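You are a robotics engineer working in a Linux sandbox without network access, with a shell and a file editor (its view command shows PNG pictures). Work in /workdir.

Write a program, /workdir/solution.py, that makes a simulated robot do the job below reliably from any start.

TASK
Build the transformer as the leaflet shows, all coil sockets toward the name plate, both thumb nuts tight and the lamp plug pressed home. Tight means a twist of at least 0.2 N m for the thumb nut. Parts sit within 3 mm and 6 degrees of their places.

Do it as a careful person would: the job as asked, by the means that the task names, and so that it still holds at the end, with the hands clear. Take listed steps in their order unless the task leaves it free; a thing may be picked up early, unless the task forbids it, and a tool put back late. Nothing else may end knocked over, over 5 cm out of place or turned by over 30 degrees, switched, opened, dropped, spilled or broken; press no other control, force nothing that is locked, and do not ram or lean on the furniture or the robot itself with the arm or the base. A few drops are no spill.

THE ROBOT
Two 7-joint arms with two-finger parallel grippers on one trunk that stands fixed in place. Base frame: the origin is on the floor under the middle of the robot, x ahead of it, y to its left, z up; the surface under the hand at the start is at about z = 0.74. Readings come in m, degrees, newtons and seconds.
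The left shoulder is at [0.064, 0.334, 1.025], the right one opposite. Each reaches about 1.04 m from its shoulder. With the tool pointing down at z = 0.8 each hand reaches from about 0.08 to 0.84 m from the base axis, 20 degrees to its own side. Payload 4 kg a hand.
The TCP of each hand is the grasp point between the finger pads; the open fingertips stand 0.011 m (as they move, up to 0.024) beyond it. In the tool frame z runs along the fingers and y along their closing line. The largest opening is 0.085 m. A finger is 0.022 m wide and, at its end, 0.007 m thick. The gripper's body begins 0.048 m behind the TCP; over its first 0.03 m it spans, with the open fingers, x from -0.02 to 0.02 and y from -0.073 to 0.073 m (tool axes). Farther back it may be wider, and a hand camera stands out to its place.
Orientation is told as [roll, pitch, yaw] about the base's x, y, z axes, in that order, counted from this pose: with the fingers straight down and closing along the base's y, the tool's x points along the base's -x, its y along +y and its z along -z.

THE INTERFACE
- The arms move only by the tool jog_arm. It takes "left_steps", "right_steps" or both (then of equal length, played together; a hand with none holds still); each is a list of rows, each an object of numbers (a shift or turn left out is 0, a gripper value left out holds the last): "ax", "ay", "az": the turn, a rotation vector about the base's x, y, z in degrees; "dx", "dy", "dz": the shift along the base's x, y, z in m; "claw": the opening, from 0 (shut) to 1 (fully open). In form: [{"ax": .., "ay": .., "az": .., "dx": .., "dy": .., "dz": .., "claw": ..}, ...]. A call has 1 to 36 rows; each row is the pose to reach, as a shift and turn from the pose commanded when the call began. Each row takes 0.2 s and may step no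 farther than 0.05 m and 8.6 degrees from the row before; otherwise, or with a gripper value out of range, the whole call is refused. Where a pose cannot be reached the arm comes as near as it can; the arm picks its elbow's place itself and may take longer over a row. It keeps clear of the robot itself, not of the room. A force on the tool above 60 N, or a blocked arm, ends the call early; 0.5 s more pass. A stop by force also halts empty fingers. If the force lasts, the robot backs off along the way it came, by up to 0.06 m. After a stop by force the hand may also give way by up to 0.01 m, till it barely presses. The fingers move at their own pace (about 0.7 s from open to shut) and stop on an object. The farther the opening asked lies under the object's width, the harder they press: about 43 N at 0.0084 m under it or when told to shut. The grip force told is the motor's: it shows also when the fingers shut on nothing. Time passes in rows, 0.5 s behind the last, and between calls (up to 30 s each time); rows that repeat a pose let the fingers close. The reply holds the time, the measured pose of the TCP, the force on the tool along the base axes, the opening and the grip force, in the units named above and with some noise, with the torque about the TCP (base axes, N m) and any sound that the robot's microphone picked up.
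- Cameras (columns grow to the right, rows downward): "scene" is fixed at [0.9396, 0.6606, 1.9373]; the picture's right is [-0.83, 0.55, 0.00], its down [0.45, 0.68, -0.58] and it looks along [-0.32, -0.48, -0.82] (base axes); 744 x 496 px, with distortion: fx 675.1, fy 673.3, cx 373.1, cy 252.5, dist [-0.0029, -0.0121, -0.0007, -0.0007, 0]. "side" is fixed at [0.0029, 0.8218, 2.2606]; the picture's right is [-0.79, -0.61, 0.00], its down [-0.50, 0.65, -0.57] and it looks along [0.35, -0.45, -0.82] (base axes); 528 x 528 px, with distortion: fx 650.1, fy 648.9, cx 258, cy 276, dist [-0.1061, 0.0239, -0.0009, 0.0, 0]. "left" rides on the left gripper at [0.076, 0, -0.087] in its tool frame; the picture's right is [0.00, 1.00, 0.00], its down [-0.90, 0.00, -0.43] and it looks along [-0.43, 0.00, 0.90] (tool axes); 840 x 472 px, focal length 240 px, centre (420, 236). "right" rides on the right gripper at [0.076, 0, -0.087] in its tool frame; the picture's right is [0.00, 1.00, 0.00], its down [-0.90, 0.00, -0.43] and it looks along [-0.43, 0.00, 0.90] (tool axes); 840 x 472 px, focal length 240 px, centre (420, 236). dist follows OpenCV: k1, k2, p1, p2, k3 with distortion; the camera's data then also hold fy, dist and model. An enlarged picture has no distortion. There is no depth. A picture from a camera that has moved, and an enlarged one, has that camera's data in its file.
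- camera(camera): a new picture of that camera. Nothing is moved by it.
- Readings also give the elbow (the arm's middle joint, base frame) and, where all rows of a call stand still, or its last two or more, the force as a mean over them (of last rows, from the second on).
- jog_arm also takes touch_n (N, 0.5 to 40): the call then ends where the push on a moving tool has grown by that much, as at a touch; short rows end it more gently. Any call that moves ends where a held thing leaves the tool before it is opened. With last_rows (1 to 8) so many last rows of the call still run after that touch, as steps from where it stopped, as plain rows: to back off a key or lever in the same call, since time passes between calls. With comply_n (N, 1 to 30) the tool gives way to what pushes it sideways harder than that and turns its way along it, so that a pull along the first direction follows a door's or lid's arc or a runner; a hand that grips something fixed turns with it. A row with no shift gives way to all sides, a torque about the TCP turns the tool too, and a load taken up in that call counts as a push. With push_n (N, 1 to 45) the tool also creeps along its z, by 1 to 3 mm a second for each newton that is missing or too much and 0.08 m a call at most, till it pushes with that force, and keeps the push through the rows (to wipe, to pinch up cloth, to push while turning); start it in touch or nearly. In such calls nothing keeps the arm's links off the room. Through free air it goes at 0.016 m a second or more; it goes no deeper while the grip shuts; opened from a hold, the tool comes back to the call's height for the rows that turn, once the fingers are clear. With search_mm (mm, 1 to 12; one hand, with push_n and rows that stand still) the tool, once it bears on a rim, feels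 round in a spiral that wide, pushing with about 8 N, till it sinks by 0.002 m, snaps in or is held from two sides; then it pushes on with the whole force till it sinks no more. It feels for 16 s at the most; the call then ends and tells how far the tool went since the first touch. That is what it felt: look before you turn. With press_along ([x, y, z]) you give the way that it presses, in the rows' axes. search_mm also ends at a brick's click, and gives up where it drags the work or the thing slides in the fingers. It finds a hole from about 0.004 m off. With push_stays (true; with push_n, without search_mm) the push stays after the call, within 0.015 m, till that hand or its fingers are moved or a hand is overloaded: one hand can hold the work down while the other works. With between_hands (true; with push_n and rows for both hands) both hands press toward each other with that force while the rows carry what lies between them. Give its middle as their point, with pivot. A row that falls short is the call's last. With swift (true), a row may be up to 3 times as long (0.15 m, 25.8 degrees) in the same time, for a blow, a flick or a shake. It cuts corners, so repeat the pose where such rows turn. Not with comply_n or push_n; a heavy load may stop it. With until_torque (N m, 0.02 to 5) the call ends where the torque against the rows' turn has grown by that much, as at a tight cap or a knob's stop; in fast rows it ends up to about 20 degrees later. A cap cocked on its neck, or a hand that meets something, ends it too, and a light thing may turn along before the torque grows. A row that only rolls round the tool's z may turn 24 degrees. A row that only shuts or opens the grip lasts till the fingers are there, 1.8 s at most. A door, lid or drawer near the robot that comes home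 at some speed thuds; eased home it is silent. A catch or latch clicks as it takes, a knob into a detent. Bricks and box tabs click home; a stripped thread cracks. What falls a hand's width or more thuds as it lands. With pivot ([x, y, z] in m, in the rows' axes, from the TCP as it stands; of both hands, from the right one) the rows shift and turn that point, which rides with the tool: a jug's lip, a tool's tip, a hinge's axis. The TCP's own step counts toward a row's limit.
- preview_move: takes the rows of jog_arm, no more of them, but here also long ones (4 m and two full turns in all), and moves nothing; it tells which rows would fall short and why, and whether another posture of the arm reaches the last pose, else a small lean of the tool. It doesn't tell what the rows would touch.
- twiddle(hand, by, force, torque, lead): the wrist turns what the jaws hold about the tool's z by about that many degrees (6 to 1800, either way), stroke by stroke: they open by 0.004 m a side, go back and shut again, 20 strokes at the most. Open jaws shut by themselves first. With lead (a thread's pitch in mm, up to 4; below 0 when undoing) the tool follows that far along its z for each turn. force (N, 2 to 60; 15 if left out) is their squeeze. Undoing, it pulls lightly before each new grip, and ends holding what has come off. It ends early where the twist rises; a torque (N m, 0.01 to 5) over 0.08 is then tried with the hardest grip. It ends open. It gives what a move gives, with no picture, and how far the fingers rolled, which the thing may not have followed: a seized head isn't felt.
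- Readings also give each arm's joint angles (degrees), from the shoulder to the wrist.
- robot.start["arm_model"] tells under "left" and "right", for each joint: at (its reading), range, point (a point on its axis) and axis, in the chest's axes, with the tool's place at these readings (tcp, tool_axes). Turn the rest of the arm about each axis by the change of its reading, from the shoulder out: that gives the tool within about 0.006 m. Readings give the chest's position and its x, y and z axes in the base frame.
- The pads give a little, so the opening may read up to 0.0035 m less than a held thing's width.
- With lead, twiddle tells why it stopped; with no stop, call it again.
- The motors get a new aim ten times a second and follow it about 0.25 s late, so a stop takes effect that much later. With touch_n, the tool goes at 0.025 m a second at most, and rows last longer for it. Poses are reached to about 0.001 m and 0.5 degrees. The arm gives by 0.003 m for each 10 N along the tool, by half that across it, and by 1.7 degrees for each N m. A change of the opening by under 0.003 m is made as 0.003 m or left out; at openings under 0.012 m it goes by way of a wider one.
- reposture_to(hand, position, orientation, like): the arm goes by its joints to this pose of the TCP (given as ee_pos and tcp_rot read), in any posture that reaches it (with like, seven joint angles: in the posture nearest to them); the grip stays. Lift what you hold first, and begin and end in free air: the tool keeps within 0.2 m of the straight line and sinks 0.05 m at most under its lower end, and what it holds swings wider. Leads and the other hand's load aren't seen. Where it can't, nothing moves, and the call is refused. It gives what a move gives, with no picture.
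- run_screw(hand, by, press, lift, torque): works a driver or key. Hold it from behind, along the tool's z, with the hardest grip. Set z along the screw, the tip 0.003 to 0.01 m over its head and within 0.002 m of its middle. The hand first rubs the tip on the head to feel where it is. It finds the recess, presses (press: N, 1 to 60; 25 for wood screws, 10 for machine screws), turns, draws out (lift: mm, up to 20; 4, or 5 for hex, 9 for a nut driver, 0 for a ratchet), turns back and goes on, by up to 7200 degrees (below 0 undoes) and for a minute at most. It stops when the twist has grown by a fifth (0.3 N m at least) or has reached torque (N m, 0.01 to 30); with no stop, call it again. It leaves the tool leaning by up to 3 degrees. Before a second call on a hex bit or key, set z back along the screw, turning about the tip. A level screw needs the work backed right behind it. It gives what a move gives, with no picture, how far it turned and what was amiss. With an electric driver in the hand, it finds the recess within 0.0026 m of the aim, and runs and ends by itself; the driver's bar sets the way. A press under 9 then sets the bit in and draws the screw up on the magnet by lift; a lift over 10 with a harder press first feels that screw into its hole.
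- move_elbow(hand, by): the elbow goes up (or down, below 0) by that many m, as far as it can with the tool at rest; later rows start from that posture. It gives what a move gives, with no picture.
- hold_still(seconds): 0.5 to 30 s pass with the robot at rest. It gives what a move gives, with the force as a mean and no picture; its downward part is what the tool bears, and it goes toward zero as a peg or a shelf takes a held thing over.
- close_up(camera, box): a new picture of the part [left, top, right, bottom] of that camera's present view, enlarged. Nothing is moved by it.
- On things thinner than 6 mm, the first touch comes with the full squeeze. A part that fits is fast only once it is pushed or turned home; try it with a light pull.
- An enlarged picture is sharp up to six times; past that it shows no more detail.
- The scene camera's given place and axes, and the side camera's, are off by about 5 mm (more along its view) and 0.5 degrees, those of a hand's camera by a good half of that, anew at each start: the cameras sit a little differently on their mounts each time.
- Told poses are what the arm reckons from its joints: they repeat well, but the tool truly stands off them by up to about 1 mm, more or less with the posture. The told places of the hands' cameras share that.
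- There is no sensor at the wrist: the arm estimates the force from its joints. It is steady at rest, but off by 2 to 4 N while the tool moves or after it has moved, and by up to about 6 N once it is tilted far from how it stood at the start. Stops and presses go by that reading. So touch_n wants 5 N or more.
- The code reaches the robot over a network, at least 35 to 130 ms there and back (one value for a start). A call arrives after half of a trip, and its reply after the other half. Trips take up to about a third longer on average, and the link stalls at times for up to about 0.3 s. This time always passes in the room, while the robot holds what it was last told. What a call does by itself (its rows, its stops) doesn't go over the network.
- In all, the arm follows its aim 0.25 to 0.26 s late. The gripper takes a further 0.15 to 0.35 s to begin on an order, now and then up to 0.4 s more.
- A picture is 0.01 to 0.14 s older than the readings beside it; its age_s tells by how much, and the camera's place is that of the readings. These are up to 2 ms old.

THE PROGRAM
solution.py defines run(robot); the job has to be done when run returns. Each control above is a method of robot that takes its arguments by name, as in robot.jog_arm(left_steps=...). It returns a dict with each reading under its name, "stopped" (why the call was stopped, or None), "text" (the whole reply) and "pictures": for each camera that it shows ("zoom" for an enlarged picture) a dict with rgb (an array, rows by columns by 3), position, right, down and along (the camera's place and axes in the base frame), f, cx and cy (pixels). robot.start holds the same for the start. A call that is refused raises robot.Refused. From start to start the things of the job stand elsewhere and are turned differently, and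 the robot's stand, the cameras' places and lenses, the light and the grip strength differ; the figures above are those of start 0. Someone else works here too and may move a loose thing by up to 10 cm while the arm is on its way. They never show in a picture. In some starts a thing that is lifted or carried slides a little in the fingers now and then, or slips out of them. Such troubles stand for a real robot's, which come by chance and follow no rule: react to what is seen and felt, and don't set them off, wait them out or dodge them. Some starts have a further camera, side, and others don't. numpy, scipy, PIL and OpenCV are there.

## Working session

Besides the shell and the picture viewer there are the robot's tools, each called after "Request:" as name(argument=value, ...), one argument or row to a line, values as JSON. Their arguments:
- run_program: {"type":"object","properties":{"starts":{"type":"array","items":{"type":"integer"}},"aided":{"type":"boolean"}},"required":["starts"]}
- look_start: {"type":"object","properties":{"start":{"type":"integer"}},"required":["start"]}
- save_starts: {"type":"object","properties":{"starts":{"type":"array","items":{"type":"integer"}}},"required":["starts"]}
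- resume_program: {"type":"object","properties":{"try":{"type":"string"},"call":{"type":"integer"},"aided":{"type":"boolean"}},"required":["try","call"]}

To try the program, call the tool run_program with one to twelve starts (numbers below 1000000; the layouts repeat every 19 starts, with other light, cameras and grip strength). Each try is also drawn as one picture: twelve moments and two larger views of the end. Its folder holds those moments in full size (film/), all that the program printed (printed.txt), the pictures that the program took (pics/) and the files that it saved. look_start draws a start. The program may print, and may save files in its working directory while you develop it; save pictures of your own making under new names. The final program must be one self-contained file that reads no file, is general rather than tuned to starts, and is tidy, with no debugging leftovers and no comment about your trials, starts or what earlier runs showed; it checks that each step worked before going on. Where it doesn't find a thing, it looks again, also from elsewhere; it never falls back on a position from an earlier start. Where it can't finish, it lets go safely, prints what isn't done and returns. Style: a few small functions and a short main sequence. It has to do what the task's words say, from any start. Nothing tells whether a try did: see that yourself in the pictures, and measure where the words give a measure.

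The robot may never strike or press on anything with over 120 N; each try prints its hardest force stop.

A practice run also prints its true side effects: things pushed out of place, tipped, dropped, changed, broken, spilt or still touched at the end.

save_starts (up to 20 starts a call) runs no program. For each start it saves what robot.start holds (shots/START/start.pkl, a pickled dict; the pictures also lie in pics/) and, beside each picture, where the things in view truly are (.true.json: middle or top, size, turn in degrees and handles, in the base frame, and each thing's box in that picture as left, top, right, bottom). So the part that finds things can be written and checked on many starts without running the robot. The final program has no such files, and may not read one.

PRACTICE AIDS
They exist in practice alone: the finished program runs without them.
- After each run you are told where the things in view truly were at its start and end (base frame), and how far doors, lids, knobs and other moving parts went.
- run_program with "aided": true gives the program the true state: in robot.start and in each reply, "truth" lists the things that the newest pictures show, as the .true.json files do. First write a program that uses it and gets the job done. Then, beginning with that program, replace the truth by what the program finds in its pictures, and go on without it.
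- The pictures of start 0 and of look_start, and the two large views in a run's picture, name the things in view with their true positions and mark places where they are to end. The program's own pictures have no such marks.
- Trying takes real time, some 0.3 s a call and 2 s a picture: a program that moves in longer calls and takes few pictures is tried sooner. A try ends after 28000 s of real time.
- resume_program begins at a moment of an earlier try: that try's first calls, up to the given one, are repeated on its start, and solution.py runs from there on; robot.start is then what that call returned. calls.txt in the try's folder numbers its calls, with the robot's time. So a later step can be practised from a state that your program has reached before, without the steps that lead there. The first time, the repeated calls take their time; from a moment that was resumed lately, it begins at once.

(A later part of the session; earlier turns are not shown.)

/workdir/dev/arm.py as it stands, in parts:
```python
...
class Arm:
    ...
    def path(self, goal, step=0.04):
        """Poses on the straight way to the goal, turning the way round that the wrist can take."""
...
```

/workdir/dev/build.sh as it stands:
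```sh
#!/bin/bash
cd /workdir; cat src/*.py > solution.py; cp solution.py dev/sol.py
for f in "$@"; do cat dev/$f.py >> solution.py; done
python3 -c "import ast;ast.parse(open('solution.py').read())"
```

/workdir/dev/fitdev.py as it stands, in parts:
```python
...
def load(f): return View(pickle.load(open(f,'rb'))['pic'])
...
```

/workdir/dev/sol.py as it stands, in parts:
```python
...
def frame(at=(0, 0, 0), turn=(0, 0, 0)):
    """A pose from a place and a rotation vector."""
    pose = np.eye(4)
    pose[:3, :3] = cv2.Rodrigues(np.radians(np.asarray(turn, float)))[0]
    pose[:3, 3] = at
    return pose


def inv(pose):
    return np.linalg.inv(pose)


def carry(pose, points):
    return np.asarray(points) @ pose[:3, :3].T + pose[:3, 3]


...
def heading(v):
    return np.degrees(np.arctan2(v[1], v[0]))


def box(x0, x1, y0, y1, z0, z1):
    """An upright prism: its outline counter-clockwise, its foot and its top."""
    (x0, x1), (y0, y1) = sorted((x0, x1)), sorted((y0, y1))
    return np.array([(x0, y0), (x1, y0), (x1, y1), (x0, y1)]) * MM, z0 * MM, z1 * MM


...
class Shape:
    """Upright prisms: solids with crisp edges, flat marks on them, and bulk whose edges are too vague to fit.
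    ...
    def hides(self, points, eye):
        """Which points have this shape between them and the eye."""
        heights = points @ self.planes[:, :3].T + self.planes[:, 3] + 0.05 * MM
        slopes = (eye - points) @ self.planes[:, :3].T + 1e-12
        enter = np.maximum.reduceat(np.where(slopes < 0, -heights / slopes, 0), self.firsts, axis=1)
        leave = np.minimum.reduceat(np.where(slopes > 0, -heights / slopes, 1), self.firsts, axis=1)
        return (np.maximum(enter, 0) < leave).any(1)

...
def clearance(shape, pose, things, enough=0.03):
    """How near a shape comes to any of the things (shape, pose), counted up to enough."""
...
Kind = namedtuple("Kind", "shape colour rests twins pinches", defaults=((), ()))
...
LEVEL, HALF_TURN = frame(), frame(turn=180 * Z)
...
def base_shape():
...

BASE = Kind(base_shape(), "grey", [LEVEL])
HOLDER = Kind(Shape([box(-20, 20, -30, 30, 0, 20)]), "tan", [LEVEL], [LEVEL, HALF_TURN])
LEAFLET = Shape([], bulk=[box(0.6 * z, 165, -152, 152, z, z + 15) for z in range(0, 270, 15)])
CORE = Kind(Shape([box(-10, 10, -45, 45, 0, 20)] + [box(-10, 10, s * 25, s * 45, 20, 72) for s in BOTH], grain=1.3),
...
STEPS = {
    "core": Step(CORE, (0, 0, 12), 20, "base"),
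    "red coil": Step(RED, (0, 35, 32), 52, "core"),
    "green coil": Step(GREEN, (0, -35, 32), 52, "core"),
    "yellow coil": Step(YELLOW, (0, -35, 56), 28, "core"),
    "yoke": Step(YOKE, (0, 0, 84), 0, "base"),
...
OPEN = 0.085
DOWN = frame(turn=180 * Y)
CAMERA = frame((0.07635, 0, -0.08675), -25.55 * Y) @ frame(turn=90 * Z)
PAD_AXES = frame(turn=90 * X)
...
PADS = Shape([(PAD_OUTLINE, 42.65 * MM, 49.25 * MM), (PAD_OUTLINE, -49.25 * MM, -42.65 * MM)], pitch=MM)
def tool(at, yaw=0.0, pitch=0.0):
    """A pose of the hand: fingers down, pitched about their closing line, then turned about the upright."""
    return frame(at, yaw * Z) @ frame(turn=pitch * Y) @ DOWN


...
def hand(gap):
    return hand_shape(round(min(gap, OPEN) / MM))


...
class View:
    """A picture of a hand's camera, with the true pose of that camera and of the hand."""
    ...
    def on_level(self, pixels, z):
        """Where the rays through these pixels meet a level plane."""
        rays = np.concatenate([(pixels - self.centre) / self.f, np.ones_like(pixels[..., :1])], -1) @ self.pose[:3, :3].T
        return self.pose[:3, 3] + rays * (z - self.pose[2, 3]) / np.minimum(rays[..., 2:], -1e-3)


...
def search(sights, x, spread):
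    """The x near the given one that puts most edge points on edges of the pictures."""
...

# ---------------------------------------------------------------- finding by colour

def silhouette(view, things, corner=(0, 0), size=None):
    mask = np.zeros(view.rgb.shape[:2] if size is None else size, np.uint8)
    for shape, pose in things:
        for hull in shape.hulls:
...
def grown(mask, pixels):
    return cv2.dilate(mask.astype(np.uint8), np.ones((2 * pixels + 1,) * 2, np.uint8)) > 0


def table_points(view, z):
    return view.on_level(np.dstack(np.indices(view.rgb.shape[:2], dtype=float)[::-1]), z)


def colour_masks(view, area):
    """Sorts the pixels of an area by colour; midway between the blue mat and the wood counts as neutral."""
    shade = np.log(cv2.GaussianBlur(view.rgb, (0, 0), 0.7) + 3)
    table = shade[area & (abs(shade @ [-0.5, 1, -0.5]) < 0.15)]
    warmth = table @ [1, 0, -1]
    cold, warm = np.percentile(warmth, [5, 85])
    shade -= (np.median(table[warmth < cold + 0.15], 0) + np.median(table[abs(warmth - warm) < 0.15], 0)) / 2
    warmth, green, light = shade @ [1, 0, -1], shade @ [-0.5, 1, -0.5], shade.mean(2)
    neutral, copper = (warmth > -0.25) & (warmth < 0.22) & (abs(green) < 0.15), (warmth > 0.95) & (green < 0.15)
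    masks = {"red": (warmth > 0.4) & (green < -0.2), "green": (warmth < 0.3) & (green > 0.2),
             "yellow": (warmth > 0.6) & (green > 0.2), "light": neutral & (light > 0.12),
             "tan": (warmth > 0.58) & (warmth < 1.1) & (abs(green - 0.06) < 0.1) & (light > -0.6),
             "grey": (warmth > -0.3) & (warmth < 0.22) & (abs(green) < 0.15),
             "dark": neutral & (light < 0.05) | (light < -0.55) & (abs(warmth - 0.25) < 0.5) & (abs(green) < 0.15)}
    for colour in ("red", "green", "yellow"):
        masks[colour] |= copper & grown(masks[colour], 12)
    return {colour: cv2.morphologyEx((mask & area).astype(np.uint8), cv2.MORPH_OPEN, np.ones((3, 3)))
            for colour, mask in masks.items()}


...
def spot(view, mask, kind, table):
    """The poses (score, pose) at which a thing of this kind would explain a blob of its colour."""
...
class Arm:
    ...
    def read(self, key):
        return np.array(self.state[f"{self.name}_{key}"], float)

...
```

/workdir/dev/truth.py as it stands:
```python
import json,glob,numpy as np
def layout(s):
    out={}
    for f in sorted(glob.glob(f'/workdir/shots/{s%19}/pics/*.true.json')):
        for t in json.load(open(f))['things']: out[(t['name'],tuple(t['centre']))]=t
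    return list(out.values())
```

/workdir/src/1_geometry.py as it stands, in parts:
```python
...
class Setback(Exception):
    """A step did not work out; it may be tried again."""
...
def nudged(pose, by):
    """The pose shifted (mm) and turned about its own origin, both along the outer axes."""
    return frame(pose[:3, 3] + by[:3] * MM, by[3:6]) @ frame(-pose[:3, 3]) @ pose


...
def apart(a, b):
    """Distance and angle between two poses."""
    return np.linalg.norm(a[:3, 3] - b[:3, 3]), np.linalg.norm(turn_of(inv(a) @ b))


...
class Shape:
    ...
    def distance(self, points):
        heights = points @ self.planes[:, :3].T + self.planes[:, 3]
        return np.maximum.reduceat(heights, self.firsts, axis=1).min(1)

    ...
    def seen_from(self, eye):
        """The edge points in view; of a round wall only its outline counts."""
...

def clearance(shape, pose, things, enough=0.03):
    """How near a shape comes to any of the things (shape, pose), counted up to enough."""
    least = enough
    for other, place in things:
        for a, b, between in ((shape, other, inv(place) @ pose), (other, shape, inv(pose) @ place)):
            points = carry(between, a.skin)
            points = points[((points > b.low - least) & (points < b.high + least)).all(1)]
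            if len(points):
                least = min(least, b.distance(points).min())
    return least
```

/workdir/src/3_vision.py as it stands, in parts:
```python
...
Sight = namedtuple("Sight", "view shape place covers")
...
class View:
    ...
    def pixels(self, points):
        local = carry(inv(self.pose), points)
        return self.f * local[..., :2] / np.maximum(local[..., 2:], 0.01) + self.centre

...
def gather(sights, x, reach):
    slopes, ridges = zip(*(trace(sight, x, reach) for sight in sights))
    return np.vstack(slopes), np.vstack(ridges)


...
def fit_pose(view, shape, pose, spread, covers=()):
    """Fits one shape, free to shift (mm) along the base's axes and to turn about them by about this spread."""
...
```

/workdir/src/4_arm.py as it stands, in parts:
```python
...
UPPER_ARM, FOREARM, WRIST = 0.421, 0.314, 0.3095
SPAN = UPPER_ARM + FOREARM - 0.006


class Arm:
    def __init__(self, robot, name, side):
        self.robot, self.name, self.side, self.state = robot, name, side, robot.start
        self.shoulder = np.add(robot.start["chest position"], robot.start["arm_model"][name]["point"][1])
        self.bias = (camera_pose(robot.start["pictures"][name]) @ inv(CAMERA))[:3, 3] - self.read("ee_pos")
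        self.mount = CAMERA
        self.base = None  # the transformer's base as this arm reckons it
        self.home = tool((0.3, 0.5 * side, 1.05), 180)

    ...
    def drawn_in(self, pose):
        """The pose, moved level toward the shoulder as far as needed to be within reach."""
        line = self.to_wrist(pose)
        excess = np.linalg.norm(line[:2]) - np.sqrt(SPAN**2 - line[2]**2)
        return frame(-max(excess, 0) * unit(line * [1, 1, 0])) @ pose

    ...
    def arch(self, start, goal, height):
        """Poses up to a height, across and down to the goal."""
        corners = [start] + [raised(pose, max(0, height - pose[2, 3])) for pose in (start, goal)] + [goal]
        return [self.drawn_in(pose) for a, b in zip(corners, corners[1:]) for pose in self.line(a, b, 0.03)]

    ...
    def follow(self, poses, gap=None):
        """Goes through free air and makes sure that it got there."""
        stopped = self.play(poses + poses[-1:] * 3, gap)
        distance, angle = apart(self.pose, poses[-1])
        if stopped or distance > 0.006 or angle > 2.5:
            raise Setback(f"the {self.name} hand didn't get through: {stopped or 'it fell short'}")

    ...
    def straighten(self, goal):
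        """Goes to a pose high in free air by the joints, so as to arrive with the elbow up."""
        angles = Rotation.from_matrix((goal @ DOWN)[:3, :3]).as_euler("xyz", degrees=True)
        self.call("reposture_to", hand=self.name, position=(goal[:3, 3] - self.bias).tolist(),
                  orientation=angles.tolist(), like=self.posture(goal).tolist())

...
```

```bash
cd /workdir && python3 - <<'E'
s=open('src/1_geometry.py').read()
s=s.replace("return (np.maximum(enter, 0) < leave).any(1)","return ((np.maximum(enter, 0) < leave) & (leave < 1)).any(1)")
open('src/1_geometry.py','w').write(s)
s=open('src/2_kit.py').read()
s=s.replace("LEAFLET = Shape([], bulk=[box(0.6 * z, 165, -152, 152, z, z + 15) for z in range(0, 270, 15)])",
 "LEAFLET = Shape([], bulk=[(np.array([(-0.002, 0), (0.165, 0), (0.165, 0.28)]), -0.158, 0.158)])  # its z lies level")
s=s.replace('BASE = Kind(base_shape(), "grey", [LEVEL])','BASE = Kind(base_shape(), "grey", [LEVEL], [LEVEL])')
open('src/2_kit.py','w').write(s)
s=open('src/3_vision.py').read()
a=s.index('def table_points'); b=s.index('def colour_masks')
s=s[:a]+'''def open_table(view, base, things):
    """The pixels that show the table round the base, with neither the fingers nor these things before it."""
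    rows, columns = view.rgb.shape[:2]
    points = view.on_level(np.dstack(np.mgrid[1.5:rows:4, 1.5:columns:4][::-1]), base[2, 3])
    shut = (abs(points - base[:3, 3] - REGION[0]) > REGION[1])[..., :2].any(2)
    for shape, pose in [view.fingers, *things]:
        shut |= shape.hides(carry(inv(pose), points.reshape(-1, 3)), carry(inv(pose), view.pose[:3, 3])).reshape(shut.shape)
    return ~grown(cv2.resize(shut.astype(np.uint8), (columns, rows), interpolation=cv2.INTER_NEAREST), 3)


'''+s[b:]
s=s.replace("# ---------------------------------------------------------------- finding by colour\n","# ---------------------------------------------------------------- finding by colour\n\nREGION = np.array([(0.03, 0, 0), (0.37, 0.53, 0)])  # middle and half size of the work area, from the base\n\n")
s+='''

def leaflet_foot(view, mask, table):
    """The length and the pose of the near edge of the largest light sheet in a picture."""
    outlines = cv2.findContours(mask, cv2.RETR_EXTERNAL, cv2.CHAIN_APPROX_SIMPLE)[0]
    sheets = cv2.drawContours(np.zeros_like(mask), outlines, -1, 1, cv2.FILLED)
    sheets = cv2.findNonZero(cv2.morphologyEx(sheets, cv2.MORPH_OPEN, np.ones((35, 35))))
    if sheets is None:
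        return 0, None
    corners = view.on_level(cv2.approxPolyDP(cv2.convexHull(sheets), 6, True)[:, 0].astype(float), table)
'''
open('src/3_vision.py','w').write(s[:s.index('\n\ndef leaflet_foot')]+'')
E
dev/build.sh; cat > /tmp/a.py <<'E'
import pickle,sys,glob,time
sys.path.insert(0,'dev')
from sol import *
rows=[]
for d in ['009_start3','008_start14','008_start8','009_start12']:
    V=[View(p,CAMERA,0.085) for k,n,p in pickle.load(open(f'runs/{d}/views.pkl','rb')) if k=='survey']
    row=[]
    for v in (V[1],V[3]):
        t=time.time(); area=open_table(v,frame((0.62,0,0.74)),[]); m=colour_masks(v,area); print(time.time()-t)
        im=(v.rgb*np.where(area,1,0.4)[...,None]).astype(np.uint8)
        lab=np.zeros_like(im)+np.where(area,60,0)[...,None].astype(np.uint8)
        for c,col in dict(grey=(90,90,160),red=(255,0,0),green=(0,255,0),yellow=(255,255,0),tan=(200,120,40),light=(255,255,255),dark=(255,0,255)).items(): lab[m[c]>0]=col
        row+=[cv2.resize(im[::-1,::-1],None,fx=.55,fy=.55,interpolation=cv2.INTER_AREA),cv2.resize(lab[::-1,::-1],None,fx=.55,fy=.55,interpolation=cv2.INTER_AREA)]
    rows.append(np.hstack(row))
cv2.imwrite('/tmp/m.png',np.vstack(rows)[...,::-1])
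E
python3 /tmp/a.py
```

```text
0.1403334140777588
0.08767104148864746
0.07910490036010742
0.07977771759033203
0.07852363586425781
0.07968902587890625
0.07881021499633789
0.07836318016052246
```

View /tmp/m.png

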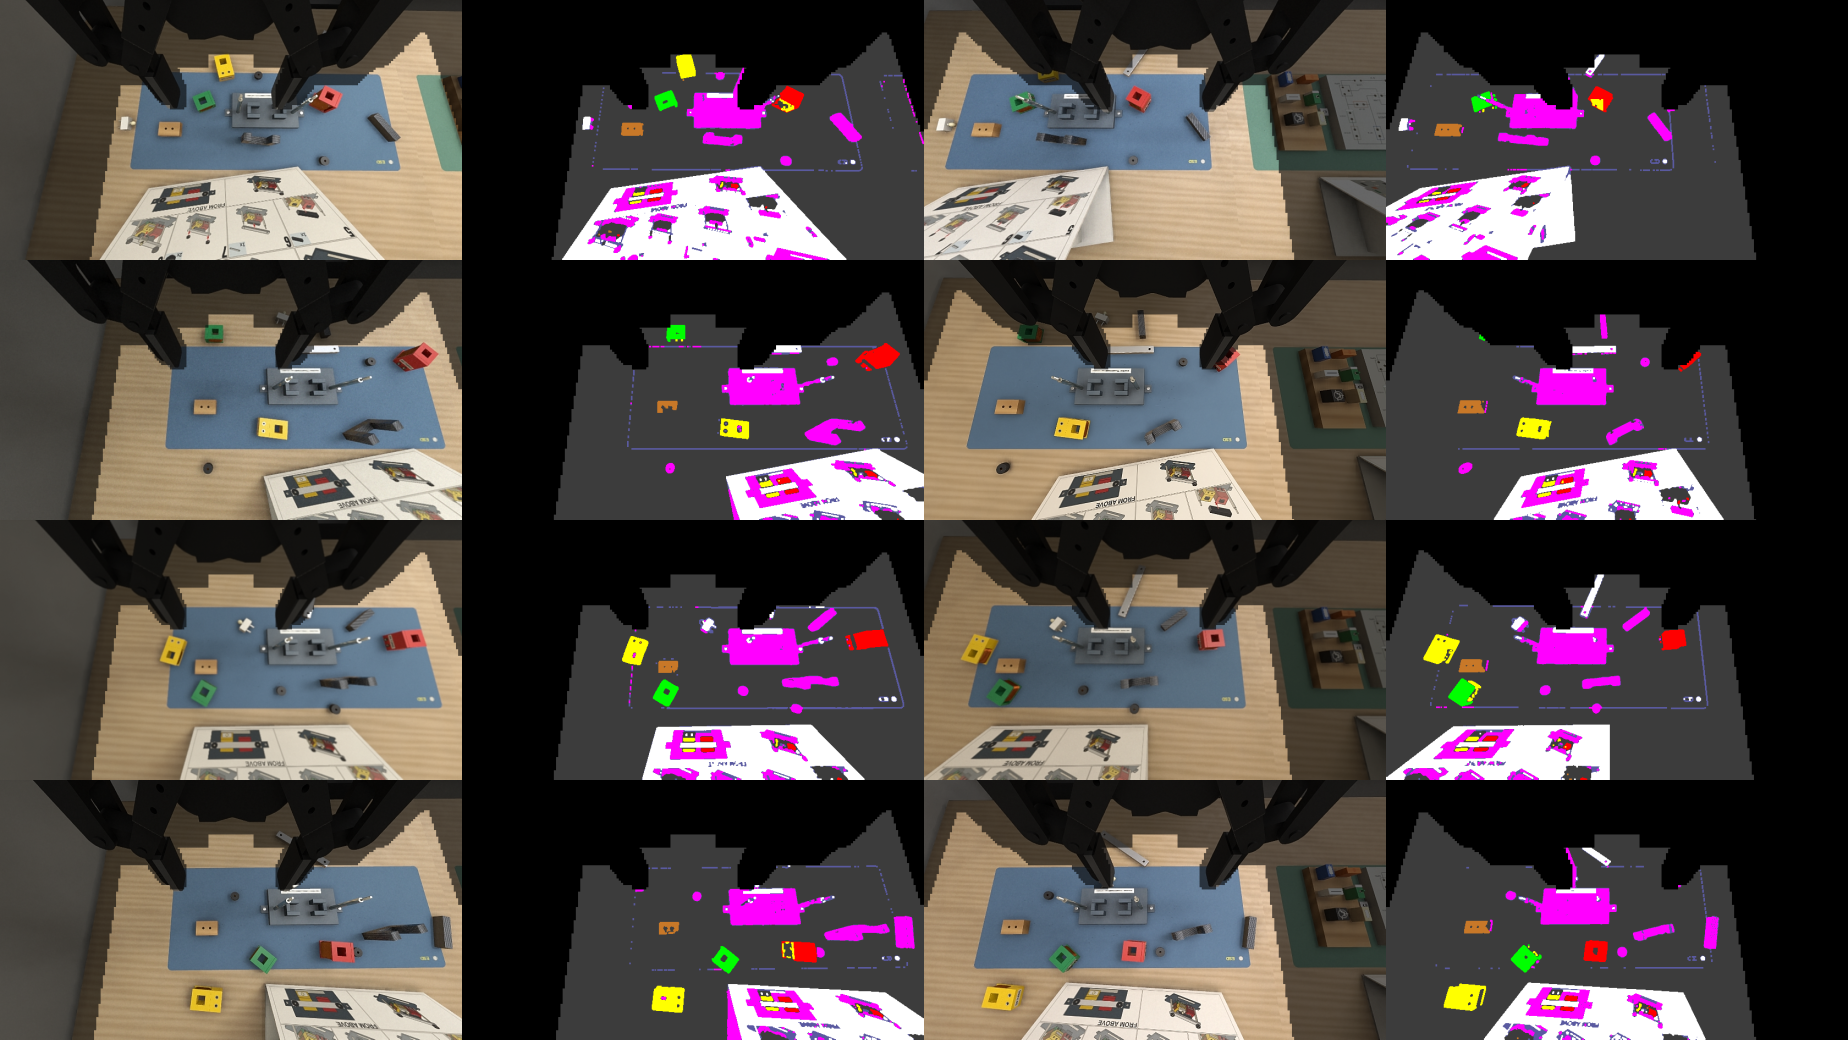

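```bash
cd /workdir && python3 - <<'E'
s=open('src/3_vision.py').read()
s+='''

def agreement(looks, kind, pose):
    """How well a thing at this pose is filled by its colour and ringed by others, in all these pictures."""
    counts = np.zeros(4)
    for view, area, masks in looks:
        inner = silhouette(view, [(kind.shape, pose)]) > 0
        parts = inner & area, grown(inner, 4) & ~grown(inner, 1) & area
        counts += [masks[kind.colour][part].sum() for part in parts] + [part.sum() for part in parts]
    return counts[0] / (counts[2] + 30) - counts[1] / (counts[3] + 30)


def sheet_feet(view, mask, table):
    """The lengths and poses of the edges that a large light sheet turns to the robot."""
    outlines = cv2.findContours(mask, cv2.RETR_EXTERNAL, cv2.CHAIN_APPROX_SIMPLE)[0]
    sheets = cv2.drawContours(np.zeros_like(mask), outlines, -1, 1, cv2.FILLED)
    sheets = cv2.findNonZero(cv2.morphologyEx(sheets, cv2.MORPH_OPEN, np.ones((35, 35))))
    if sheets is None:
        return []
    corners = view.on_level(cv2.approxPolyDP(cv2.convexHull(sheets), 5, True)[:, 0].astype(float), table)
    return [(np.linalg.norm(a - b), frame((a + b) / 2, (heading(b - a) - 90) * Z) @ frame(turn=90 * X))
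            for a, b in zip(corners, np.roll(corners, -1, 0)) if abs(heading(b - a) - 90) < 25]
'''
open('src/3_vision.py','w').write(s)
E
cat > dev/sv.py <<'E'
import pickle,sys,glob,time,re
sys.path.insert(0,'/workdir/dev')
from sol import *
from truth import layout
np.set_printoptions(precision=1,suppress=True,linewidth=200)
def looks_of(views,base,things):
    out=[]
    for v in views:
        area=open_table(v,base,things); out.append((v,area,colour_masks(v,area)))
    return out
for d in sorted(glob.glob('/workdir/runs/00[89]*/views.pkl')):
    s=int(re.search(r'start(\d+)',d)[1]); t=time.time()
    V=[View(p,CAMERA,0.085) for k,n,p in pickle.load(open(d,'rb')) if k=='survey']
    looks=looks_of(V,frame((0.62,0,0.74)),[])
    feet=[f for v,a,m in looks for f in sheet_feet(v,m['light'],0.74)]
    print(s,'feet',[(round(l,3),(p[:2,3]*1000).round(),round(heading(p[:,0]))) for l,p in feet])
    leaf=max(feet,key=lambda f:f[0])[1]
    looks=looks_of(V,frame((0.62,0,0.74)),[(LEAFLET,leaf)])
    c=[(sc,agreement(looks,BASE,p),p) for v,a,m in looks for sc,p in spot(v,m['grey'],BASE,0.74)]
    c.sort(key=lambda x:-x[1]); print('  base',[(round(a,2),round(b,2),(p[:2,3]*1000).round(),round(heading(p[:,0]))) for a,b,p in c[:5]],round(time.time()-t,1))
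E
dev/build.sh; python3 dev/sv.py | sed 's/np.float64//g; s/array//g'
```

```text
1 feet [((0.409), ([844., 121.]), -6), ((0.437), ([849., 114.]), -5)]
  base [(0.94, (0.76), ([636.,  38.]), 0), (0.91, (0.69), ([636.,  30.]), 0), (0.85, (0.58), ([628.,  28.]), 0), (0.69, (0.51), ([606.,  40.]), 180), (0.35, (0.38), ([883., -73.]), -98)] 1.6
14 feet [((0.369), ([843., 117.]), 9), ((0.055), ([812., 327.]), 0), ((0.373), ([844.,  98.]), 9), ((0.058), ([813., 311.]), 0)]
  base [(0.94, (0.91), ([637.,  37.]), 0), (0.94, (0.86), ([637.,  42.]), 0), (0.81, (0.78), ([632.,  41.]), 0), (0.76, (0.72), ([632.,  34.]), 0), (0.58, (0.48), ([889., 330.]), -67)] 1.7
4 feet [((0.431), ([857.,  51.]), -1), ((0.42), ([848.,  40.]), -1)]
  base [(0.96, (0.82), ([636.,  40.]), 0), (0.86, (0.71), ([631.,  42.]), 0), (0.94, (0.7), ([642.,  39.]), 0), (0.71, (0.65), ([629.,  39.]), -8), (0.35, (0.29), ([ 895., -164.]), -150)] 1.7
8 feet [((0.42), ([850., -54.]), 1), ((0.425), ([850., -60.]), 1)]
  base [(0.95, (0.89), ([636.,  43.]), 0), (0.94, (0.85), ([637.,  38.]), 0), (0.81, (0.71), ([630.,  42.]), 0), (0.82, (0.66), ([631.,  34.]), 0), (0.26, (0.15), ([544.,  92.]), 90)] 1.5
0 feet [((0.424), ([856., -66.]), 1), ((0.415), ([846., -62.]), 2)]
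  base [(0.91, (0.64), ([624.,  -1.]), 0), (0.81, (0.63), ([631., -18.]), 0), (0.95, (0.62), ([639., -14.]), 0), (0.95, (0.57), ([631.,   2.]), 0), (0.31, (0.34), ([874.,  99.]), -60)] 1.4
12 feet [((0.413), ([861., 144.]), -3), ((0.426), ([856., 137.]), -3)]
  base [(0.95, (0.8), ([635.,  48.]), 0), (0.89, (0.64), ([640.,  37.]), 0), (0.8, (0.63), ([631.,  50.]), 0), (0.68, (0.46), ([619.,  38.]), 0)] 1.2
2 feet [((0.421), ([ 794., -159.]), 3), ((0.43), ([ 795., -171.]), 2)]
  base [(0.91, (0.89), ([ 585., -108.]), 0), (0.97, (0.85), ([ 583., -111.]), 0), (0.81, (0.73), ([ 588., -107.]), 0), (0.91, (0.65), ([ 591., -113.]), 0), (0.42, (0.44), ([879.,  19.]), -105)] 1.8
3 feet [((0.375), ([ 777., -210.]), 8), ((0.061), ([753.,   6.]), -4), ((0.355), ([ 781., -207.]), 8), ((0.054), ([755.,  -5.]), 0)]
  base [(0.95, (0.77), ([584., -49.]), 0), (0.84, (0.77), ([586., -68.]), 0), (0.93, (0.74), ([582., -70.]), 0), (0.74, (0.59), ([589., -47.]), 0), (0.66, (0.53), ([842.,  18.]), 90)] 1.7
5 feet [((0.421), ([781., -63.]), 0), ((0.425), ([783., -64.]), 0)]
  base [(0.96, (0.89), ([586.,  -8.]), 0), (0.88, (0.87), ([586., -15.]), 0), (0.74, (0.84), ([586.,  -6.]), 0), (0.76, (0.8), ([587., -16.]), 0), (0.5, (0.53), ([ 871., -274.]), -120)] 1.7
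6 feet [((0.428), ([ 793., -167.]), 2), ((0.207), ([ 829., -330.]), 20), ((0.26), ([ 789., -102.]), 2)]
  base [(0.93, (0.85), ([635., -61.]), 0), (0.95, (0.78), ([638., -58.]), 0), (0.75, (0.75), ([632., -62.]), 0), (0.45, (0.57), ([ 881., -401.]), 53), (0.72, (0.57), ([607., -61.]), 180)] 1.9
7 feet [((0.425), ([795., 101.]), -4), ((0.073), ([781., -93.]), 2), ((0.359), ([793., 123.]), -4)]
  base [(0.75, (0.94), ([584.,  44.]), 0), (0.97, (0.92), ([584.,  45.]), 0), (0.92, (0.87), ([584.,  39.]), 0), (0.77, (0.84), ([586.,  42.]), 0), (0.46, (0.56), ([868., -92.]), 98)] 1.7
```

```bash
cd /workdir && python3 - <<'E'
s=open('src/2_kit.py').read()
s=s.replace("(np.array([(-0.002, 0), (0.165, 0), (0.165, 0.28)]), -0.158, 0.158)","(np.array([(-0.005, 0), (0.19, 0), (0.125, 0.275)]), -0.22, 0.22)")
open('src/2_kit.py','w').write(s)
E
cat > dev/sv.py <<'E'
import pickle,sys,glob,time,re
sys.path.insert(0,'/workdir/dev')
from sol import *
from truth import layout
np.set_printoptions(precision=1,suppress=True,linewidth=200)
def looks_of(views,base,things):
    out=[]
    for v in views:
        area=open_table(v,base,things); out.append((v,area,colour_masks(v,area)))
    return out
TN={'core':'horseshoe core','yoke':'iron yoke','left nut':'thumb nut','right nut':'thumb nut','holder':'lamp holder'}
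for d in sorted(glob.glob('/workdir/runs/00[89]*/views.pkl')):
    s=int(re.search(r'start(\d+)',d)[1]); t=time.time()
    V=[View(p,CAMERA,0.085) for k,n,p in pickle.load(open(d,'rb')) if k=='survey']
    looks=looks_of(V,frame((0.62,0,0.74)),[])
    leaf=max([f for v,a,m in looks for f in sheet_feet(v,m['light'],0.74)],key=lambda f:f[0])[1]
    looks=looks_of(V,frame((0.62,0,0.74)),[(LEAFLET,leaf)])
    base=max([p for v,a,m in looks for sc,p in spot(v,m['grey'],BASE,0.74)],key=lambda p:agreement(looks,BASE,p))
    looks=looks_of(V,base,[(LEAFLET,leaf),(BASE.shape,base)])
    kinds={n:st.kind for n,st in STEPS.items()}|{'holder':HOLDER}
    c=[(agreement(looks,k,p),sc,n,p) for n,k in kinds.items() for v,a,m in looks for sc,p in spot(v,m[k.colour],k,0.74)]
    c.sort(key=lambda x:-x[0]-x[1]); got={}
    line=f'{s}: '
    rej=[]
    for ag,sc,n,p in c:
        if clearance(kinds[n].shape,p,[(kinds[m].shape,q) for m,q in got.items()])>-0.002:
            if n in got: rej.append((n,round(ag+sc,2))); continue
            got[n]=p; mid=carry(p,kinds[n].shape.middle)
            tr=[x for x in layout(s) if x['name']==TN.get(n,n)]
            if tr:
                tr=min(tr,key=lambda x:np.linalg.norm(mid-x['centre'])); e=np.linalg.norm((mid-tr['centre'])[:2])*1000
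                yaw=heading(p[:,1])-90; ey=(yaw-tr['yaw']-90+45)%90-45
            else: e=ey=-1
            line+=f'{n[:6]} {ag:.2f}/{sc:.2f} e{e:.0f},{ey:.0f} | '
    print(line,[(a,float(b)) for a,b in rej[:2]],round(time.time()-t,1))
E
dev/build.sh; python3 dev/sv.py
```

```text
1: red co 0.87/0.95 e6,0 | left n 0.71/0.98 e4,-16 | yoke 0.66/0.98 e3,2 | core 0.76/0.88 e2,-3 | yellow 0.66/0.89 e9,-2 | green  0.69/0.84 e12,0 | clamp  0.75/0.78 e4,4 | right  0.52/1.00 e4,-34 | holder 0.62/0.71 e-1,-1 | lamp p 0.48/0.69 e2,-4 |  [('left nut', 1.52), ('left nut', 1.34)] 3.0
14: left n 0.88/0.98 e2,28 | yoke 0.87/0.95 e2,2 | right  0.83/0.94 e3,-16 | core 0.86/0.89 e0,-4 | yellow 0.82/0.91 e4,-0 | clamp  0.79/0.93 e1,-1 | green  0.76/0.90 e3,1 | red co 0.79/0.86 e2,-4 | holder 0.56/0.73 e2,0 | lamp p 0.53/0.65 e3,0 |  [('left nut', 1.77), ('left nut', 1.11)] 3.2
4: yellow 0.84/0.93 e3,1 | left n 0.65/0.96 e8,40 | right  0.69/0.92 e2,11 | yoke 0.62/0.97 e9,2 | core 0.71/0.85 e8,2 | clamp  0.56/0.93 e7,2 | red co 0.61/0.87 e4,5 | green  0.57/0.86 e2,1 | holder 0.62/0.70 e2,0 | lamp p 0.48/0.73 e6,-2 |  [('left nut', 1.6), ('clamp bar', 1.45)] 3.2
8: yoke 0.96/0.99 e0,-0 | left n 0.90/0.97 e0,15 | core 0.85/0.96 e1,2 | yellow 0.84/0.91 e1,0 | red co 0.83/0.89 e0,-4 | right  0.78/0.92 e2,25 | green  0.77/0.91 e1,-1 | clamp  0.72/0.81 e1,-4 | lamp p 0.59/0.80 e1,-2 | holder 0.57/0.73 e1,0 |  [('left nut', 1.7), ('left nut', 1.26)] 3.2
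0: core 0.71/0.91 e5,-6 | red co 0.69/0.90 e4,2 | yoke 0.63/0.94 e8,2 | left n 0.56/0.97 e5,-29 | right  0.52/0.99 e1,-11 | green  0.61/0.89 e8,1 | clamp  0.62/0.84 e10,2 | yellow 0.58/0.86 e1,-3 | holder 0.50/0.76 e-1,-1 | lamp p 0.48/0.72 e1,2 |  [('left nut', 1.52), ('left nut', 1.41)] 3.0
12: core 0.80/0.90 e8,1 | clamp  0.79/0.91 e8,-0 | left n 0.69/1.00 e8,-10 | yoke 0.72/0.94 e8,-2 | right  0.66/1.00 e6,6 | green  0.74/0.85 e7,2 | yellow 0.63/0.94 e8,-2 | red co 0.74/0.77 e5,-2 | holder 0.56/0.69 e11,0 | lamp p 0.53/0.67 e4,12 |  [('left nut', 1.66), ('left nut', 1.23)] 2.6
2: yoke 0.89/0.96 e2,1 | clamp  0.83/0.94 e3,0 | left n 0.76/1.00 e4,4 | right  0.76/0.98 e3,25 | yellow 0.83/0.89 e2,-4 | red co 0.74/0.89 e3,0 | core 0.71/0.86 e6,-2 | green  0.70/0.83 e1,2 | holder 0.68/0.83 e-1,-1 | lamp p 0.52/0.71 e3,-2 |  [('left nut', 1.75), ('lamp plug', 1.16)] 3.1
3: yellow 0.74/0.90 e8,1 | core 0.72/0.91 e7,-4 | clamp  0.81/0.78 e473,38 | red co 0.69/0.90 e5,-1 | left n 0.60/0.97 e7,10 | right  0.58/0.98 e5,-25 | yoke 0.60/0.95 e10,-4 | green  0.65/0.87 e9,-2 | holder 0.67/0.83 e8,0 | lamp p 0.45/0.58 e14,11 |  [('left nut', 1.56), ('left nut', 1.55)] 3.2
5: left n 0.89/0.98 e2,15 | red co 0.84/0.95 e3,-3 | core 0.82/0.93 e2,-4 | yoke 0.81/0.92 e3,-0 | yellow 0.79/0.88 e5,3 | green  0.80/0.87 e4,-1 | right  0.75/0.90 e3,-30 | holder 0.76/0.84 e3,0 | clamp  0.71/0.82 e4,3 | lamp p 0.52/0.71 e2,2 |  [('left nut', 1.65), ('left nut', 1.01)] 2.8
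6: core 0.85/0.88 e2,5 | left n 0.75/0.97 e3,26 | yellow 0.78/0.94 e1,3 | right  0.71/0.99 e2,-16 | red co 0.70/0.95 e3,0 | yoke 0.74/0.89 e3,-2 | green  0.65/0.87 e1,4 | clamp  0.57/0.91 e4,2 | holder 0.59/0.79 e-1,-1 | lamp p 0.42/0.69 e3,-15 |  [('left nut', 1.7), ('left nut', 0.97)] 3.1
7: left n 0.86/0.99 e1,29 | core 0.86/0.91 e6,1 | yoke 0.80/0.92 e2,-0 | red co 0.76/0.91 e5,-2 | yellow 0.74/0.91 e2,-3 | green  0.75/0.90 e2,2 | right  0.65/1.00 e4,-27 | holder 0.73/0.81 e1,-8 | clamp  0.62/0.83 e7,2 | lamp p 0.52/0.70 e2,2 |  [('left nut', 1.65)] 2.8
```

```bash
cd /workdir && python3 - <<'E'
s=open('src/3_vision.py').read()
a=s.index('def sheet_feet')
s=s[:a]+'''def sheet_foot(view, mask, table):
    """The length and the pose of the edge that a large light sheet turns to the robot."""
    outlines = cv2.findContours(mask, cv2.RETR_EXTERNAL, cv2.CHAIN_APPROX_SIMPLE)[0]
    sheets = cv2.drawContours(np.zeros_like(mask), outlines, -1, 1, cv2.FILLED)
    sheets = cv2.findNonZero(cv2.morphologyEx(sheets, cv2.MORPH_OPEN, np.ones((25, 25))))
    if sheets is None:
        return 0, None
    corners = view.on_level(cv2.convexHull(sheets)[:, 0].astype(float), table)
    lines = [frame(a, (heading(b - a) - 90) * Z) for a, b in zip(corners, np.roll(corners, -1, 0))]
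    line = max(lines, key=lambda line: line[0, 0] > 0.9 and np.ptp(along_foot(line, corners)))
    ends = along_foot(line, corners)
    return np.ptp(ends) * (line[0, 0] > 0.9), line @ frame((ends.min() + ends.max()) / 2 * Y, 90 * X)


def along_foot(line, corners):
    local = carry(inv(line), corners)
    return local[local[:, 0] < 0.012, 1]
'''
open('src/3_vision.py','w').write(s)
s=open('dev/sv.py').read()
s=s.replace("leaf=max([f for v,a,m in looks for f in sheet_feet(v,m['light'],0.74)],key=lambda f:f[0])[1]","fs=[sheet_foot(v,m['light'],0.74) for v,a,m in looks]; leaf=max(fs,key=lambda f:f[0])[1]; print([(round(float(l),3),(p[:2,3]*1000).round().tolist()) for l,p in fs if l])")
s=s.replace("rej.append((n,round(ag+sc,2)))","n!='left nut' and rej.append((n,round(ag+sc,2),(p[:2,3]*1000).round().tolist()))").replace("[(a,float(b)) for a,b in rej[:2]]","[(a,float(b),c) for a,b,c in rej[:3]]")
s=s.replace("line+=f","if e>12 or 'plug' in n: line+=f")
open('dev/sv.py','w').write(s)
E
dev/build.sh; python3 dev/sv.py
```

```text
[(0.412, [839.0, 119.0]), (0.441, [846.0, 117.0])]
1: green  0.69/0.84 e12,0 | lamp p 0.48/0.69 e2,-4 |  [('right nut', 1.34, [730.0, 400.0]), ('right nut', 0.82, [794.0, 305.0]), ('core', 0.8, [594.0, 148.0])] 3.3
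[(0.428, [839.0, 140.0]), (0.441, [840.0, 122.0])]
14: lamp p 0.53/0.65 e3,0 |  [('right nut', 1.11, [744.0, 297.0]), ('right nut', 0.24, [501.0, -217.0])] 3.4
[(0.439, [854.0, 55.0]), (0.426, [847.0, 43.0])]
4: lamp p 0.48/0.73 e6,-2 |  [('clamp bar', 1.45, [759.0, -28.0])] 3.5
[(0.427, [850.0, -55.0]), (0.438, [847.0, -67.0])]
8: lamp p 0.59/0.80 e1,-2 |  [('right nut', 1.26, [732.0, 229.0])] 3.2
[(0.428, [854.0, -68.0]), (0.427, [844.0, -68.0])]
0: lamp p 0.48/0.72 e1,2 |  [('right nut', 1.41, [599.0, -257.0]), ('right nut', 1.4, [604.0, 268.0]), ('right nut', 1.37, [603.0, -258.0])] 2.8
[(0.42, [859.0, 143.0]), (0.437, [854.0, 136.0])]
12: lamp p 0.53/0.67 e4,12 |  [('right nut', 1.23, [701.0, 374.0]), ('core', 0.66, [690.0, 380.0])] 2.4
[(0.425, [792.0, -161.0]), (0.43, [793.0, -171.0])]
2: lamp p 0.52/0.71 e3,-2 |  [('lamp plug', 1.13, [535.0, 118.0]), ('lamp plug', 1.12, [541.0, 121.0]), ('yoke', 1.0, [590.0, 281.0])] 3.0
[(0.432, [773.0, -187.0]), (0.411, [775.0, -183.0])]
3: lamp p 0.45/0.58 e14,11 |  [('right nut', 1.55, [727.0, 95.0]), ('right nut', 1.34, [462.0, -68.0]), ('right nut', 1.06, [615.0, -160.0])] 3.0
[(0.444, [781.0, -55.0]), (0.428, [782.0, -65.0])]
5: lamp p 0.52/0.71 e2,2 |  [('right nut', 1.01, [383.0, -17.0]), ('right nut', 1.0, [380.0, 36.0])] 2.6
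[(0.431, [792.0, -167.0]), (0.267, [785.0, -99.0])]
6: lamp p 0.42/0.69 e3,-15 |  [('right nut', 0.97, [689.0, 425.0]), ('right nut', 0.9, [645.0, 428.0]), ('yoke', 0.7, [646.0, 320.0])] 3.0
[(0.44, [791.0, 108.0]), (0.436, [790.0, 89.0])]
7: lamp p 0.51/0.70 e2,2 |  [] 2.8
```

```bash
cd /workdir && cat > src/5_bench.py <<'E'


# ---------------------------------------------------------------- the bench

ON_TABLE = (4, 4, 0.3, 0.1, 0.1, 5)


class Bench:
    """What is known of the table: what is built on the base, and where the other things lie."""

    def __init__(self, robot):
        self.arms = [Arm(robot, "left", 1), Arm(robot, "right", -1)]
        self.built = {}  # poses in the base's axes
        self.loose = {}
        self.leaflet = self.holder = None

    def standing(self, arm):
        """The base and what is built on it."""
        return [(BASE.shape, arm.base)] + [(STEPS[name].kind.shape, arm.base @ pose) for name, pose in self.built.items()]

    def things(self, arm, without=None):
        others = [(LEAFLET, self.leaflet), (HOLDER.shape, self.holder)]
        others += [(STEPS[name].kind.shape, pose) for name, pose in self.loose.items() if name != without]
        return self.standing(arm) + [(shape, pose) for shape, pose in others if pose is not None]

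    def travel(self, arm, goal, gap=None, load=()):
        """Takes the hand, with the (shape, pose in the hand) that it holds, over everything on the way."""
        for other in self.arms:
            if other is not arm and apart(other.pose, other.home)[0] > 0.02:
                other.follow(self.route(other, other.home, OPEN, ()), OPEN)
        arm.follow(self.route(arm, arm.drawn_in(goal), gap or arm.gap, load), gap)

    def route(self, arm, goal, gap, load):
        start, things, table = arm.pose, self.things(arm), arm.base[2, 3]

        def room(pose):
            return min(clearance(shape, pose @ hold, things, table) for shape, hold in [(hand(gap), LEVEL), *load])

        needed = min(0.02 if load else 0.03, room(start), room(goal)) - 0.002
        for height in np.arange(min(start[2, 3], goal[2, 3]), table + 0.4, 0.02):
            path = arm.arch(start, goal, height)
            if all(room(pose) > needed for pose in path[::-1]):
                return path
        raise Setback(f"the {arm.name} hand has no free way")


def colour_looks(views, base, things):
    areas = [open_table(view, base, things) for view in views]
    return [(view, area, colour_masks(view, area)) for view, area in zip(views, areas) if area.sum() > 5000]


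def sightings(looks, kind, table):
    """The places where a thing of this kind may lie, each with a score of up to 1."""
    return [((score + agreement(looks, kind, pose)) / 2, pose)
            for view, _, masks in looks for score, pose in spot(view, masks[kind.colour], kind, table)]


def overlook(bench, arm, aside=0.17):
    """Wide pictures of the near and the far half of the table on this arm's side."""
    views = []
    for ahead, pitch in ((0.46, 0), (0.66, 15)):
        bench.travel(arm, tool((ahead, aside * arm.side, arm.base[2, 3] + 0.3), 180, pitch), OPEN)
        views.append(arm.look())
    return views


def find_base(bench, arm, views):
    table = arm.base[2, 3]
    feet = [sheet_foot(view, masks["light"], table) for view, _, masks in colour_looks(views, arm.base, [])]
    length, leaflet = max(feet, key=lambda foot: foot[0])
    if length > (0.15 if bench.leaflet is None else 0.39):
        bench.leaflet = leaflet
    found = sightings(colour_looks(views, arm.base, bench.things(arm)[1:]), BASE, table)
    score, pose = max(found, key=lambda sighting: sighting[0], default=(0, None))
    if score < 0.55:
        raise Setback("the base isn't seen")
    arm.base = pose


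def calibrate(bench, arm):
    """Measures how the camera sits on the hand and where the base is, from the finger pads and the base."""
    shots, guesses = [], [arm.base, arm.base @ frame(-0.014 * X) @ HALF_TURN]
    for yaw in (90, -90):
        bench.travel(arm, tool(arm.base[:3, 3] + (-0.03, 0, 0.2), yaw), OPEN)
        shots += [(arm.look(carry(arm.pose @ PAD_AXES, PADS.skin)), PADS), (arm.look(carry(arm.base, BASE.shape.skin)), BASE.shape)]

    def sight(view, shape):
        def place(x):
            pose = view.hand @ PAD_AXES if shape is PADS else nudged(arm.base, x[6:])
            return view.pose @ inv(view.hand @ nudged(arm.mount, x[:6])) @ pose

        view.pose = view.hand @ arm.mount
        return Sight(view, shape, place, [] if shape is PADS else [view.fingers])

    def refine(some, spread):
        x, quality = fit([sight(*shot) for shot in some], spread)
        arm.mount, arm.base = nudged(arm.mount, x[:6]), nudged(arm.base, x[6:])
        return quality

    refine(shots[::2], (4, 4, 4, 0.3, 0.3, 0.3) + (0.01,) * 6)
    arm.base = best_fit(sight(*shots[1]).view, BASE.shape, guesses, (7, 7, 2, 0.2, 0.2, 4))[0]
    for scale in (2, 1):
        quality = refine(shots, np.array([0.6, 0.6, 0.6, 0.2, 0.2, 0.2, 1, 1, 1, 0.05, 0.05, 0.3]) * scale)
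    if quality < 0.4:
        raise Setback("the base can't be measured")


def find_parts(bench, arm, views):
    """Shares out what the pictures show among the parts that are not yet built in, and the lamp's holder."""
    table, found = arm.base[2, 3], {}
    looks = colour_looks(views, arm.base, bench.standing(arm) + [(LEAFLET, bench.leaflet)] * (bench.leaflet is not None))
    kinds = {name: step.kind for name, step in STEPS.items() if name not in bench.built} | {"holder": HOLDER}
    offers = [(score, name, pose) for name, kind in kinds.items() for score, pose in sightings(looks, kind, table)]
    for score, name, pose in sorted(offers, key=lambda offer: -offer[0]):
        taken = [(kinds[other].shape, place) for other, place in found.items()]
        if score > 0.4 and name not in found and clearance(kinds[name].shape, pose, taken) > 0:
            found[name] = pose
    if "right nut" in found and "left nut" in found:
        found["right nut"], found["left nut"] = sorted((found["left nut"], found["right nut"]), key=lambda pose: pose[1, 3])
    bench.holder = found.pop("holder", bench.holder)
    bench.loose = found


def take_stock(bench):
    """Finds the base, sets both cameras by it, and finds the parts."""
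    views = []
    for arm in bench.arms:
        arm.straighten(arm.home)
    for arm in bench.arms:
        own = overlook(bench, arm)
        find_base(bench, arm, own)
        calibrate(bench, arm)
        for view in own:
            view.pose = view.hand @ arm.mount
        views += own
    find_parts(bench, arm, views)
E
python3 - <<'E'
s=open('/workdir/src/1_geometry.py').read()
old=s[s.index('def clearance'):]
new='''def clearance(shape, pose, things, table=0.0):
    """How near a shape comes to the table or any of the things (shape, pose), counted up to 0.04 m."""
    least = min(0.04, (shape.skin @ pose[2, :3]).min() + pose[2, 3] - table)
    for other, place in things:
        for a, b, between in ((shape, other, inv(place) @ pose), (other, shape, inv(pose) @ place)):
            middle = carry(between, a.middle)
            if np.linalg.norm(middle - np.clip(middle, b.low, b.high)) > a.radius + max(least, 0):
                break
            points = carry(between, a.skin)
            points = points[((points > b.low - least) & (points < b.high + least)).all(1)]
            if len(points):
                least = min(least, b.distance(points).min())
    return least
'''
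open('/workdir/src/1_geometry.py','w').write(s.replace(old,new))
s=open('/workdir/src/3_vision.py').read()
s=s.replace('''# ---------------------------------------------------------------- finding by colour''','''def best_fit(view, shape, guesses, spread, covers=()):
    return max((fit_pose(view, shape, guess, spread, covers) for guess in guesses), key=lambda result: result[1])


# ---------------------------------------------------------------- finding by colour''')
open('/workdir/src/3_vision.py','w').write(s)
s=open('/workdir/src/4_arm.py').read()
s=s.replace("self.base = None  # the transformer's base as this arm reckons it","self.base = frame((0.6, 0, TABLE))  # where this arm reckons the transformer's base; at first only where to look")
s=s.replace("SPAN = UPPER_ARM + FOREARM - 0.006\n","SPAN = UPPER_ARM + FOREARM - 0.006\nTABLE = 0.74\n")
s=s.replace("tool((0.3, 0.5 * side, 1.05), 180)","tool((0.3, 0.5 * side, TABLE + 0.31), 180)")
open('/workdir/src/4_arm.py','w').write(s)
E
cat > dev/log.py <<'E'


# ---- dev logging
import pickle, time, json
np.set_printoptions(precision=2,suppress=True,linewidth=220)
_LOG=open('log.txt','w'); _N=[0]; _T0=time.time(); _SAVE=[True]
def log(*a):
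    print(*a,file=_LOG,flush=True)
def ps(T): return f"{(T[:3,3]*1000).round(1)} {Rotation.from_matrix(T[:3,:3]).as_euler('xyz',degrees=True).round(2)}"
def tp(T): return ps(T@DOWN)
_call=Arm.call
def call(self,control,**k):
    r=_call(self,control,**k); _N[0]+=1
    rows=k.get(self.name+'_steps'); opt={a:b for a,b in k.items() if not a.endswith('_steps') and a not in('like','position','orientation')}
    extra=[l for l in self.state['text'].split('\n') if not l.startswith(('t:','left_','right_','chest'))]
    log(f"  #{_N[0]} t{self.state['t']} {self.name[0]} {control[:4]}{len(rows) if rows else ''} {opt or ''} -> {tp(self.pose)} F{self.read('ft_force')} M{self.read('moment')} g{self.gap*1000:.1f}/{self.read('finger_force')}",*extra)
    return r
Arm.call=call
_look=Arm.look
def look(self,points=None):
    v=_look(self,points); _N[0]+=1; v.n=_N[0]; log(f"  #{_N[0]} look {self.name} f={v.f:.0f}"); return v
Arm.look=look
def overlay(sight,x,img=None):
    view,shape,place,covers=sight; pose,eye=place(x),view.pose[:3,3]
    img=np.ascontiguousarray(view.rgb[:,:,::-1].astype(np.uint8)) if img is None else img
    seen=np.flatnonzero(shape.seen_from(carry(inv(pose),eye)))
    for cover,at in covers: seen=seen[~cover.hides(carry(inv(at)@pose,shape.points[seen]),carry(inv(at),eye))]
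    for u in view.pixels(carry(pose,shape.points[seen])):
        if abs(u).max()<5000: cv2.circle(img,(int(round(u[0]*8)),int(round(u[1]*8))),7,(255,0,255),-1,cv2.LINE_AA,3)
    return img
def sname(shape):
    for n,v in globals().items():
        if v is shape or isinstance(v,Kind) and v.shape is shape: return n
    return 'X'
_fit=fit; _BEST={}
def fit(sights,spread):
    t=time.time(); x,q=_fit(sights,spread)
    log(f"     fit {'+'.join(sname(s.shape) for s in sights)} q={q:.2f} x={x} n={len(gather(sights,x,0.5)[0])} {time.time()-t:.1f}s")
    for s in sights:
        key=f"f{getattr(s.view,'n',0):03d}_{sname(s.shape)}"
        if _SAVE[0] and q>=_BEST.get(key,0)-0.03: _BEST[key]=q; cv2.imwrite(key+'.jpg',overlay(s,x),[1,90])
    return x,q
E
cat > dev/t_stock.py <<'E'
_fp=find_parts
def find_parts(bench,arm,views):
    pickle.dump([(v.rgb.astype(np.uint8),v.f,v.centre,v.hand,v.pose) for v in views]+[arm.base,bench.leaflet],open('survey.pkl','wb')); _fp(bench,arm,views)
def run(robot):
    b=Bench(robot); take_stock(b)
    for a in b.arms: log(a.name,'base',ps(a.base),'mount',ps(inv(CAMERA)@a.mount))
    for n,p in b.loose.items(): log(n,ps(p@frame(STEPS[n].kind.shape.middle)))
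E
dev/build.sh log t_stock
```

```text
(no output)
```

Request:
run_program(
  starts=[0],
)

```text
start 0: the program ran to its end; ended at 64 s after 26 calls; force stops 0; side effects: none; picture: runs/010_start0/film.png
truly, at the start (base frame, m): horseshoe core middle [0.739, 0.243, 0.776], turned -174.0 degrees; red coil middle [0.715, 0.154, 0.764], turned 140.0 degrees; green coil middle [0.755, 0.05, 0.752], turned 74.0 degrees; yellow coil middle [0.597, -0.187, 0.752], turned 168.0 degrees; iron yoke middle [0.522, 0.334, 0.75], turned 81.0 degrees; clamp bar middle [0.448, 0.048, 0.745], turned -152.0 degrees; thumb nut middle [0.613, 0.269, 0.747], turned -151.0 degrees; thumb nut middle [0.608, -0.269, 0.747], turned 101.0 degrees; lamp plug middle [0.437, -0.134, 0.749], turned -129.0 degrees; blue resistor middle [0.537, 0.607, 0.765], turned -90.0 degrees; white link plug middle [0.599, 0.607, 0.765], turned -90.0 degrees
truly, at the end (base frame, m): horseshoe core middle [0.739, 0.243, 0.776], turned -174.0 degrees; red coil middle [0.715, 0.154, 0.764], turned 140.0 degrees; green coil middle [0.755, 0.05, 0.752], turned 74.0 degrees; yellow coil middle [0.597, -0.187, 0.752], turned 168.0 degrees; iron yoke middle [0.522, 0.334, 0.75], turned 81.0 degrees; clamp bar middle [0.448, 0.048, 0.745], turned -152.0 degrees; thumb nut middle [0.613, 0.269, 0.747], turned -151.0 degrees; thumb nut middle [0.608, -0.269, 0.747], turned 101.0 degrees; lamp plug middle [0.437, -0.134, 0.749], turned -129.0 degrees; lamp holder middle [0.69, -0.29, 0.75], turned -90.0 degrees; transformer leaflet middle [0.948, -0.063, 0.873], turned -88.0 degrees; blue resistor middle [0.537, 0.607, 0.765], turned -90.0 degrees; white link plug middle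 [0.599, 0.607, 0.765], turned -90.0 degrees
```

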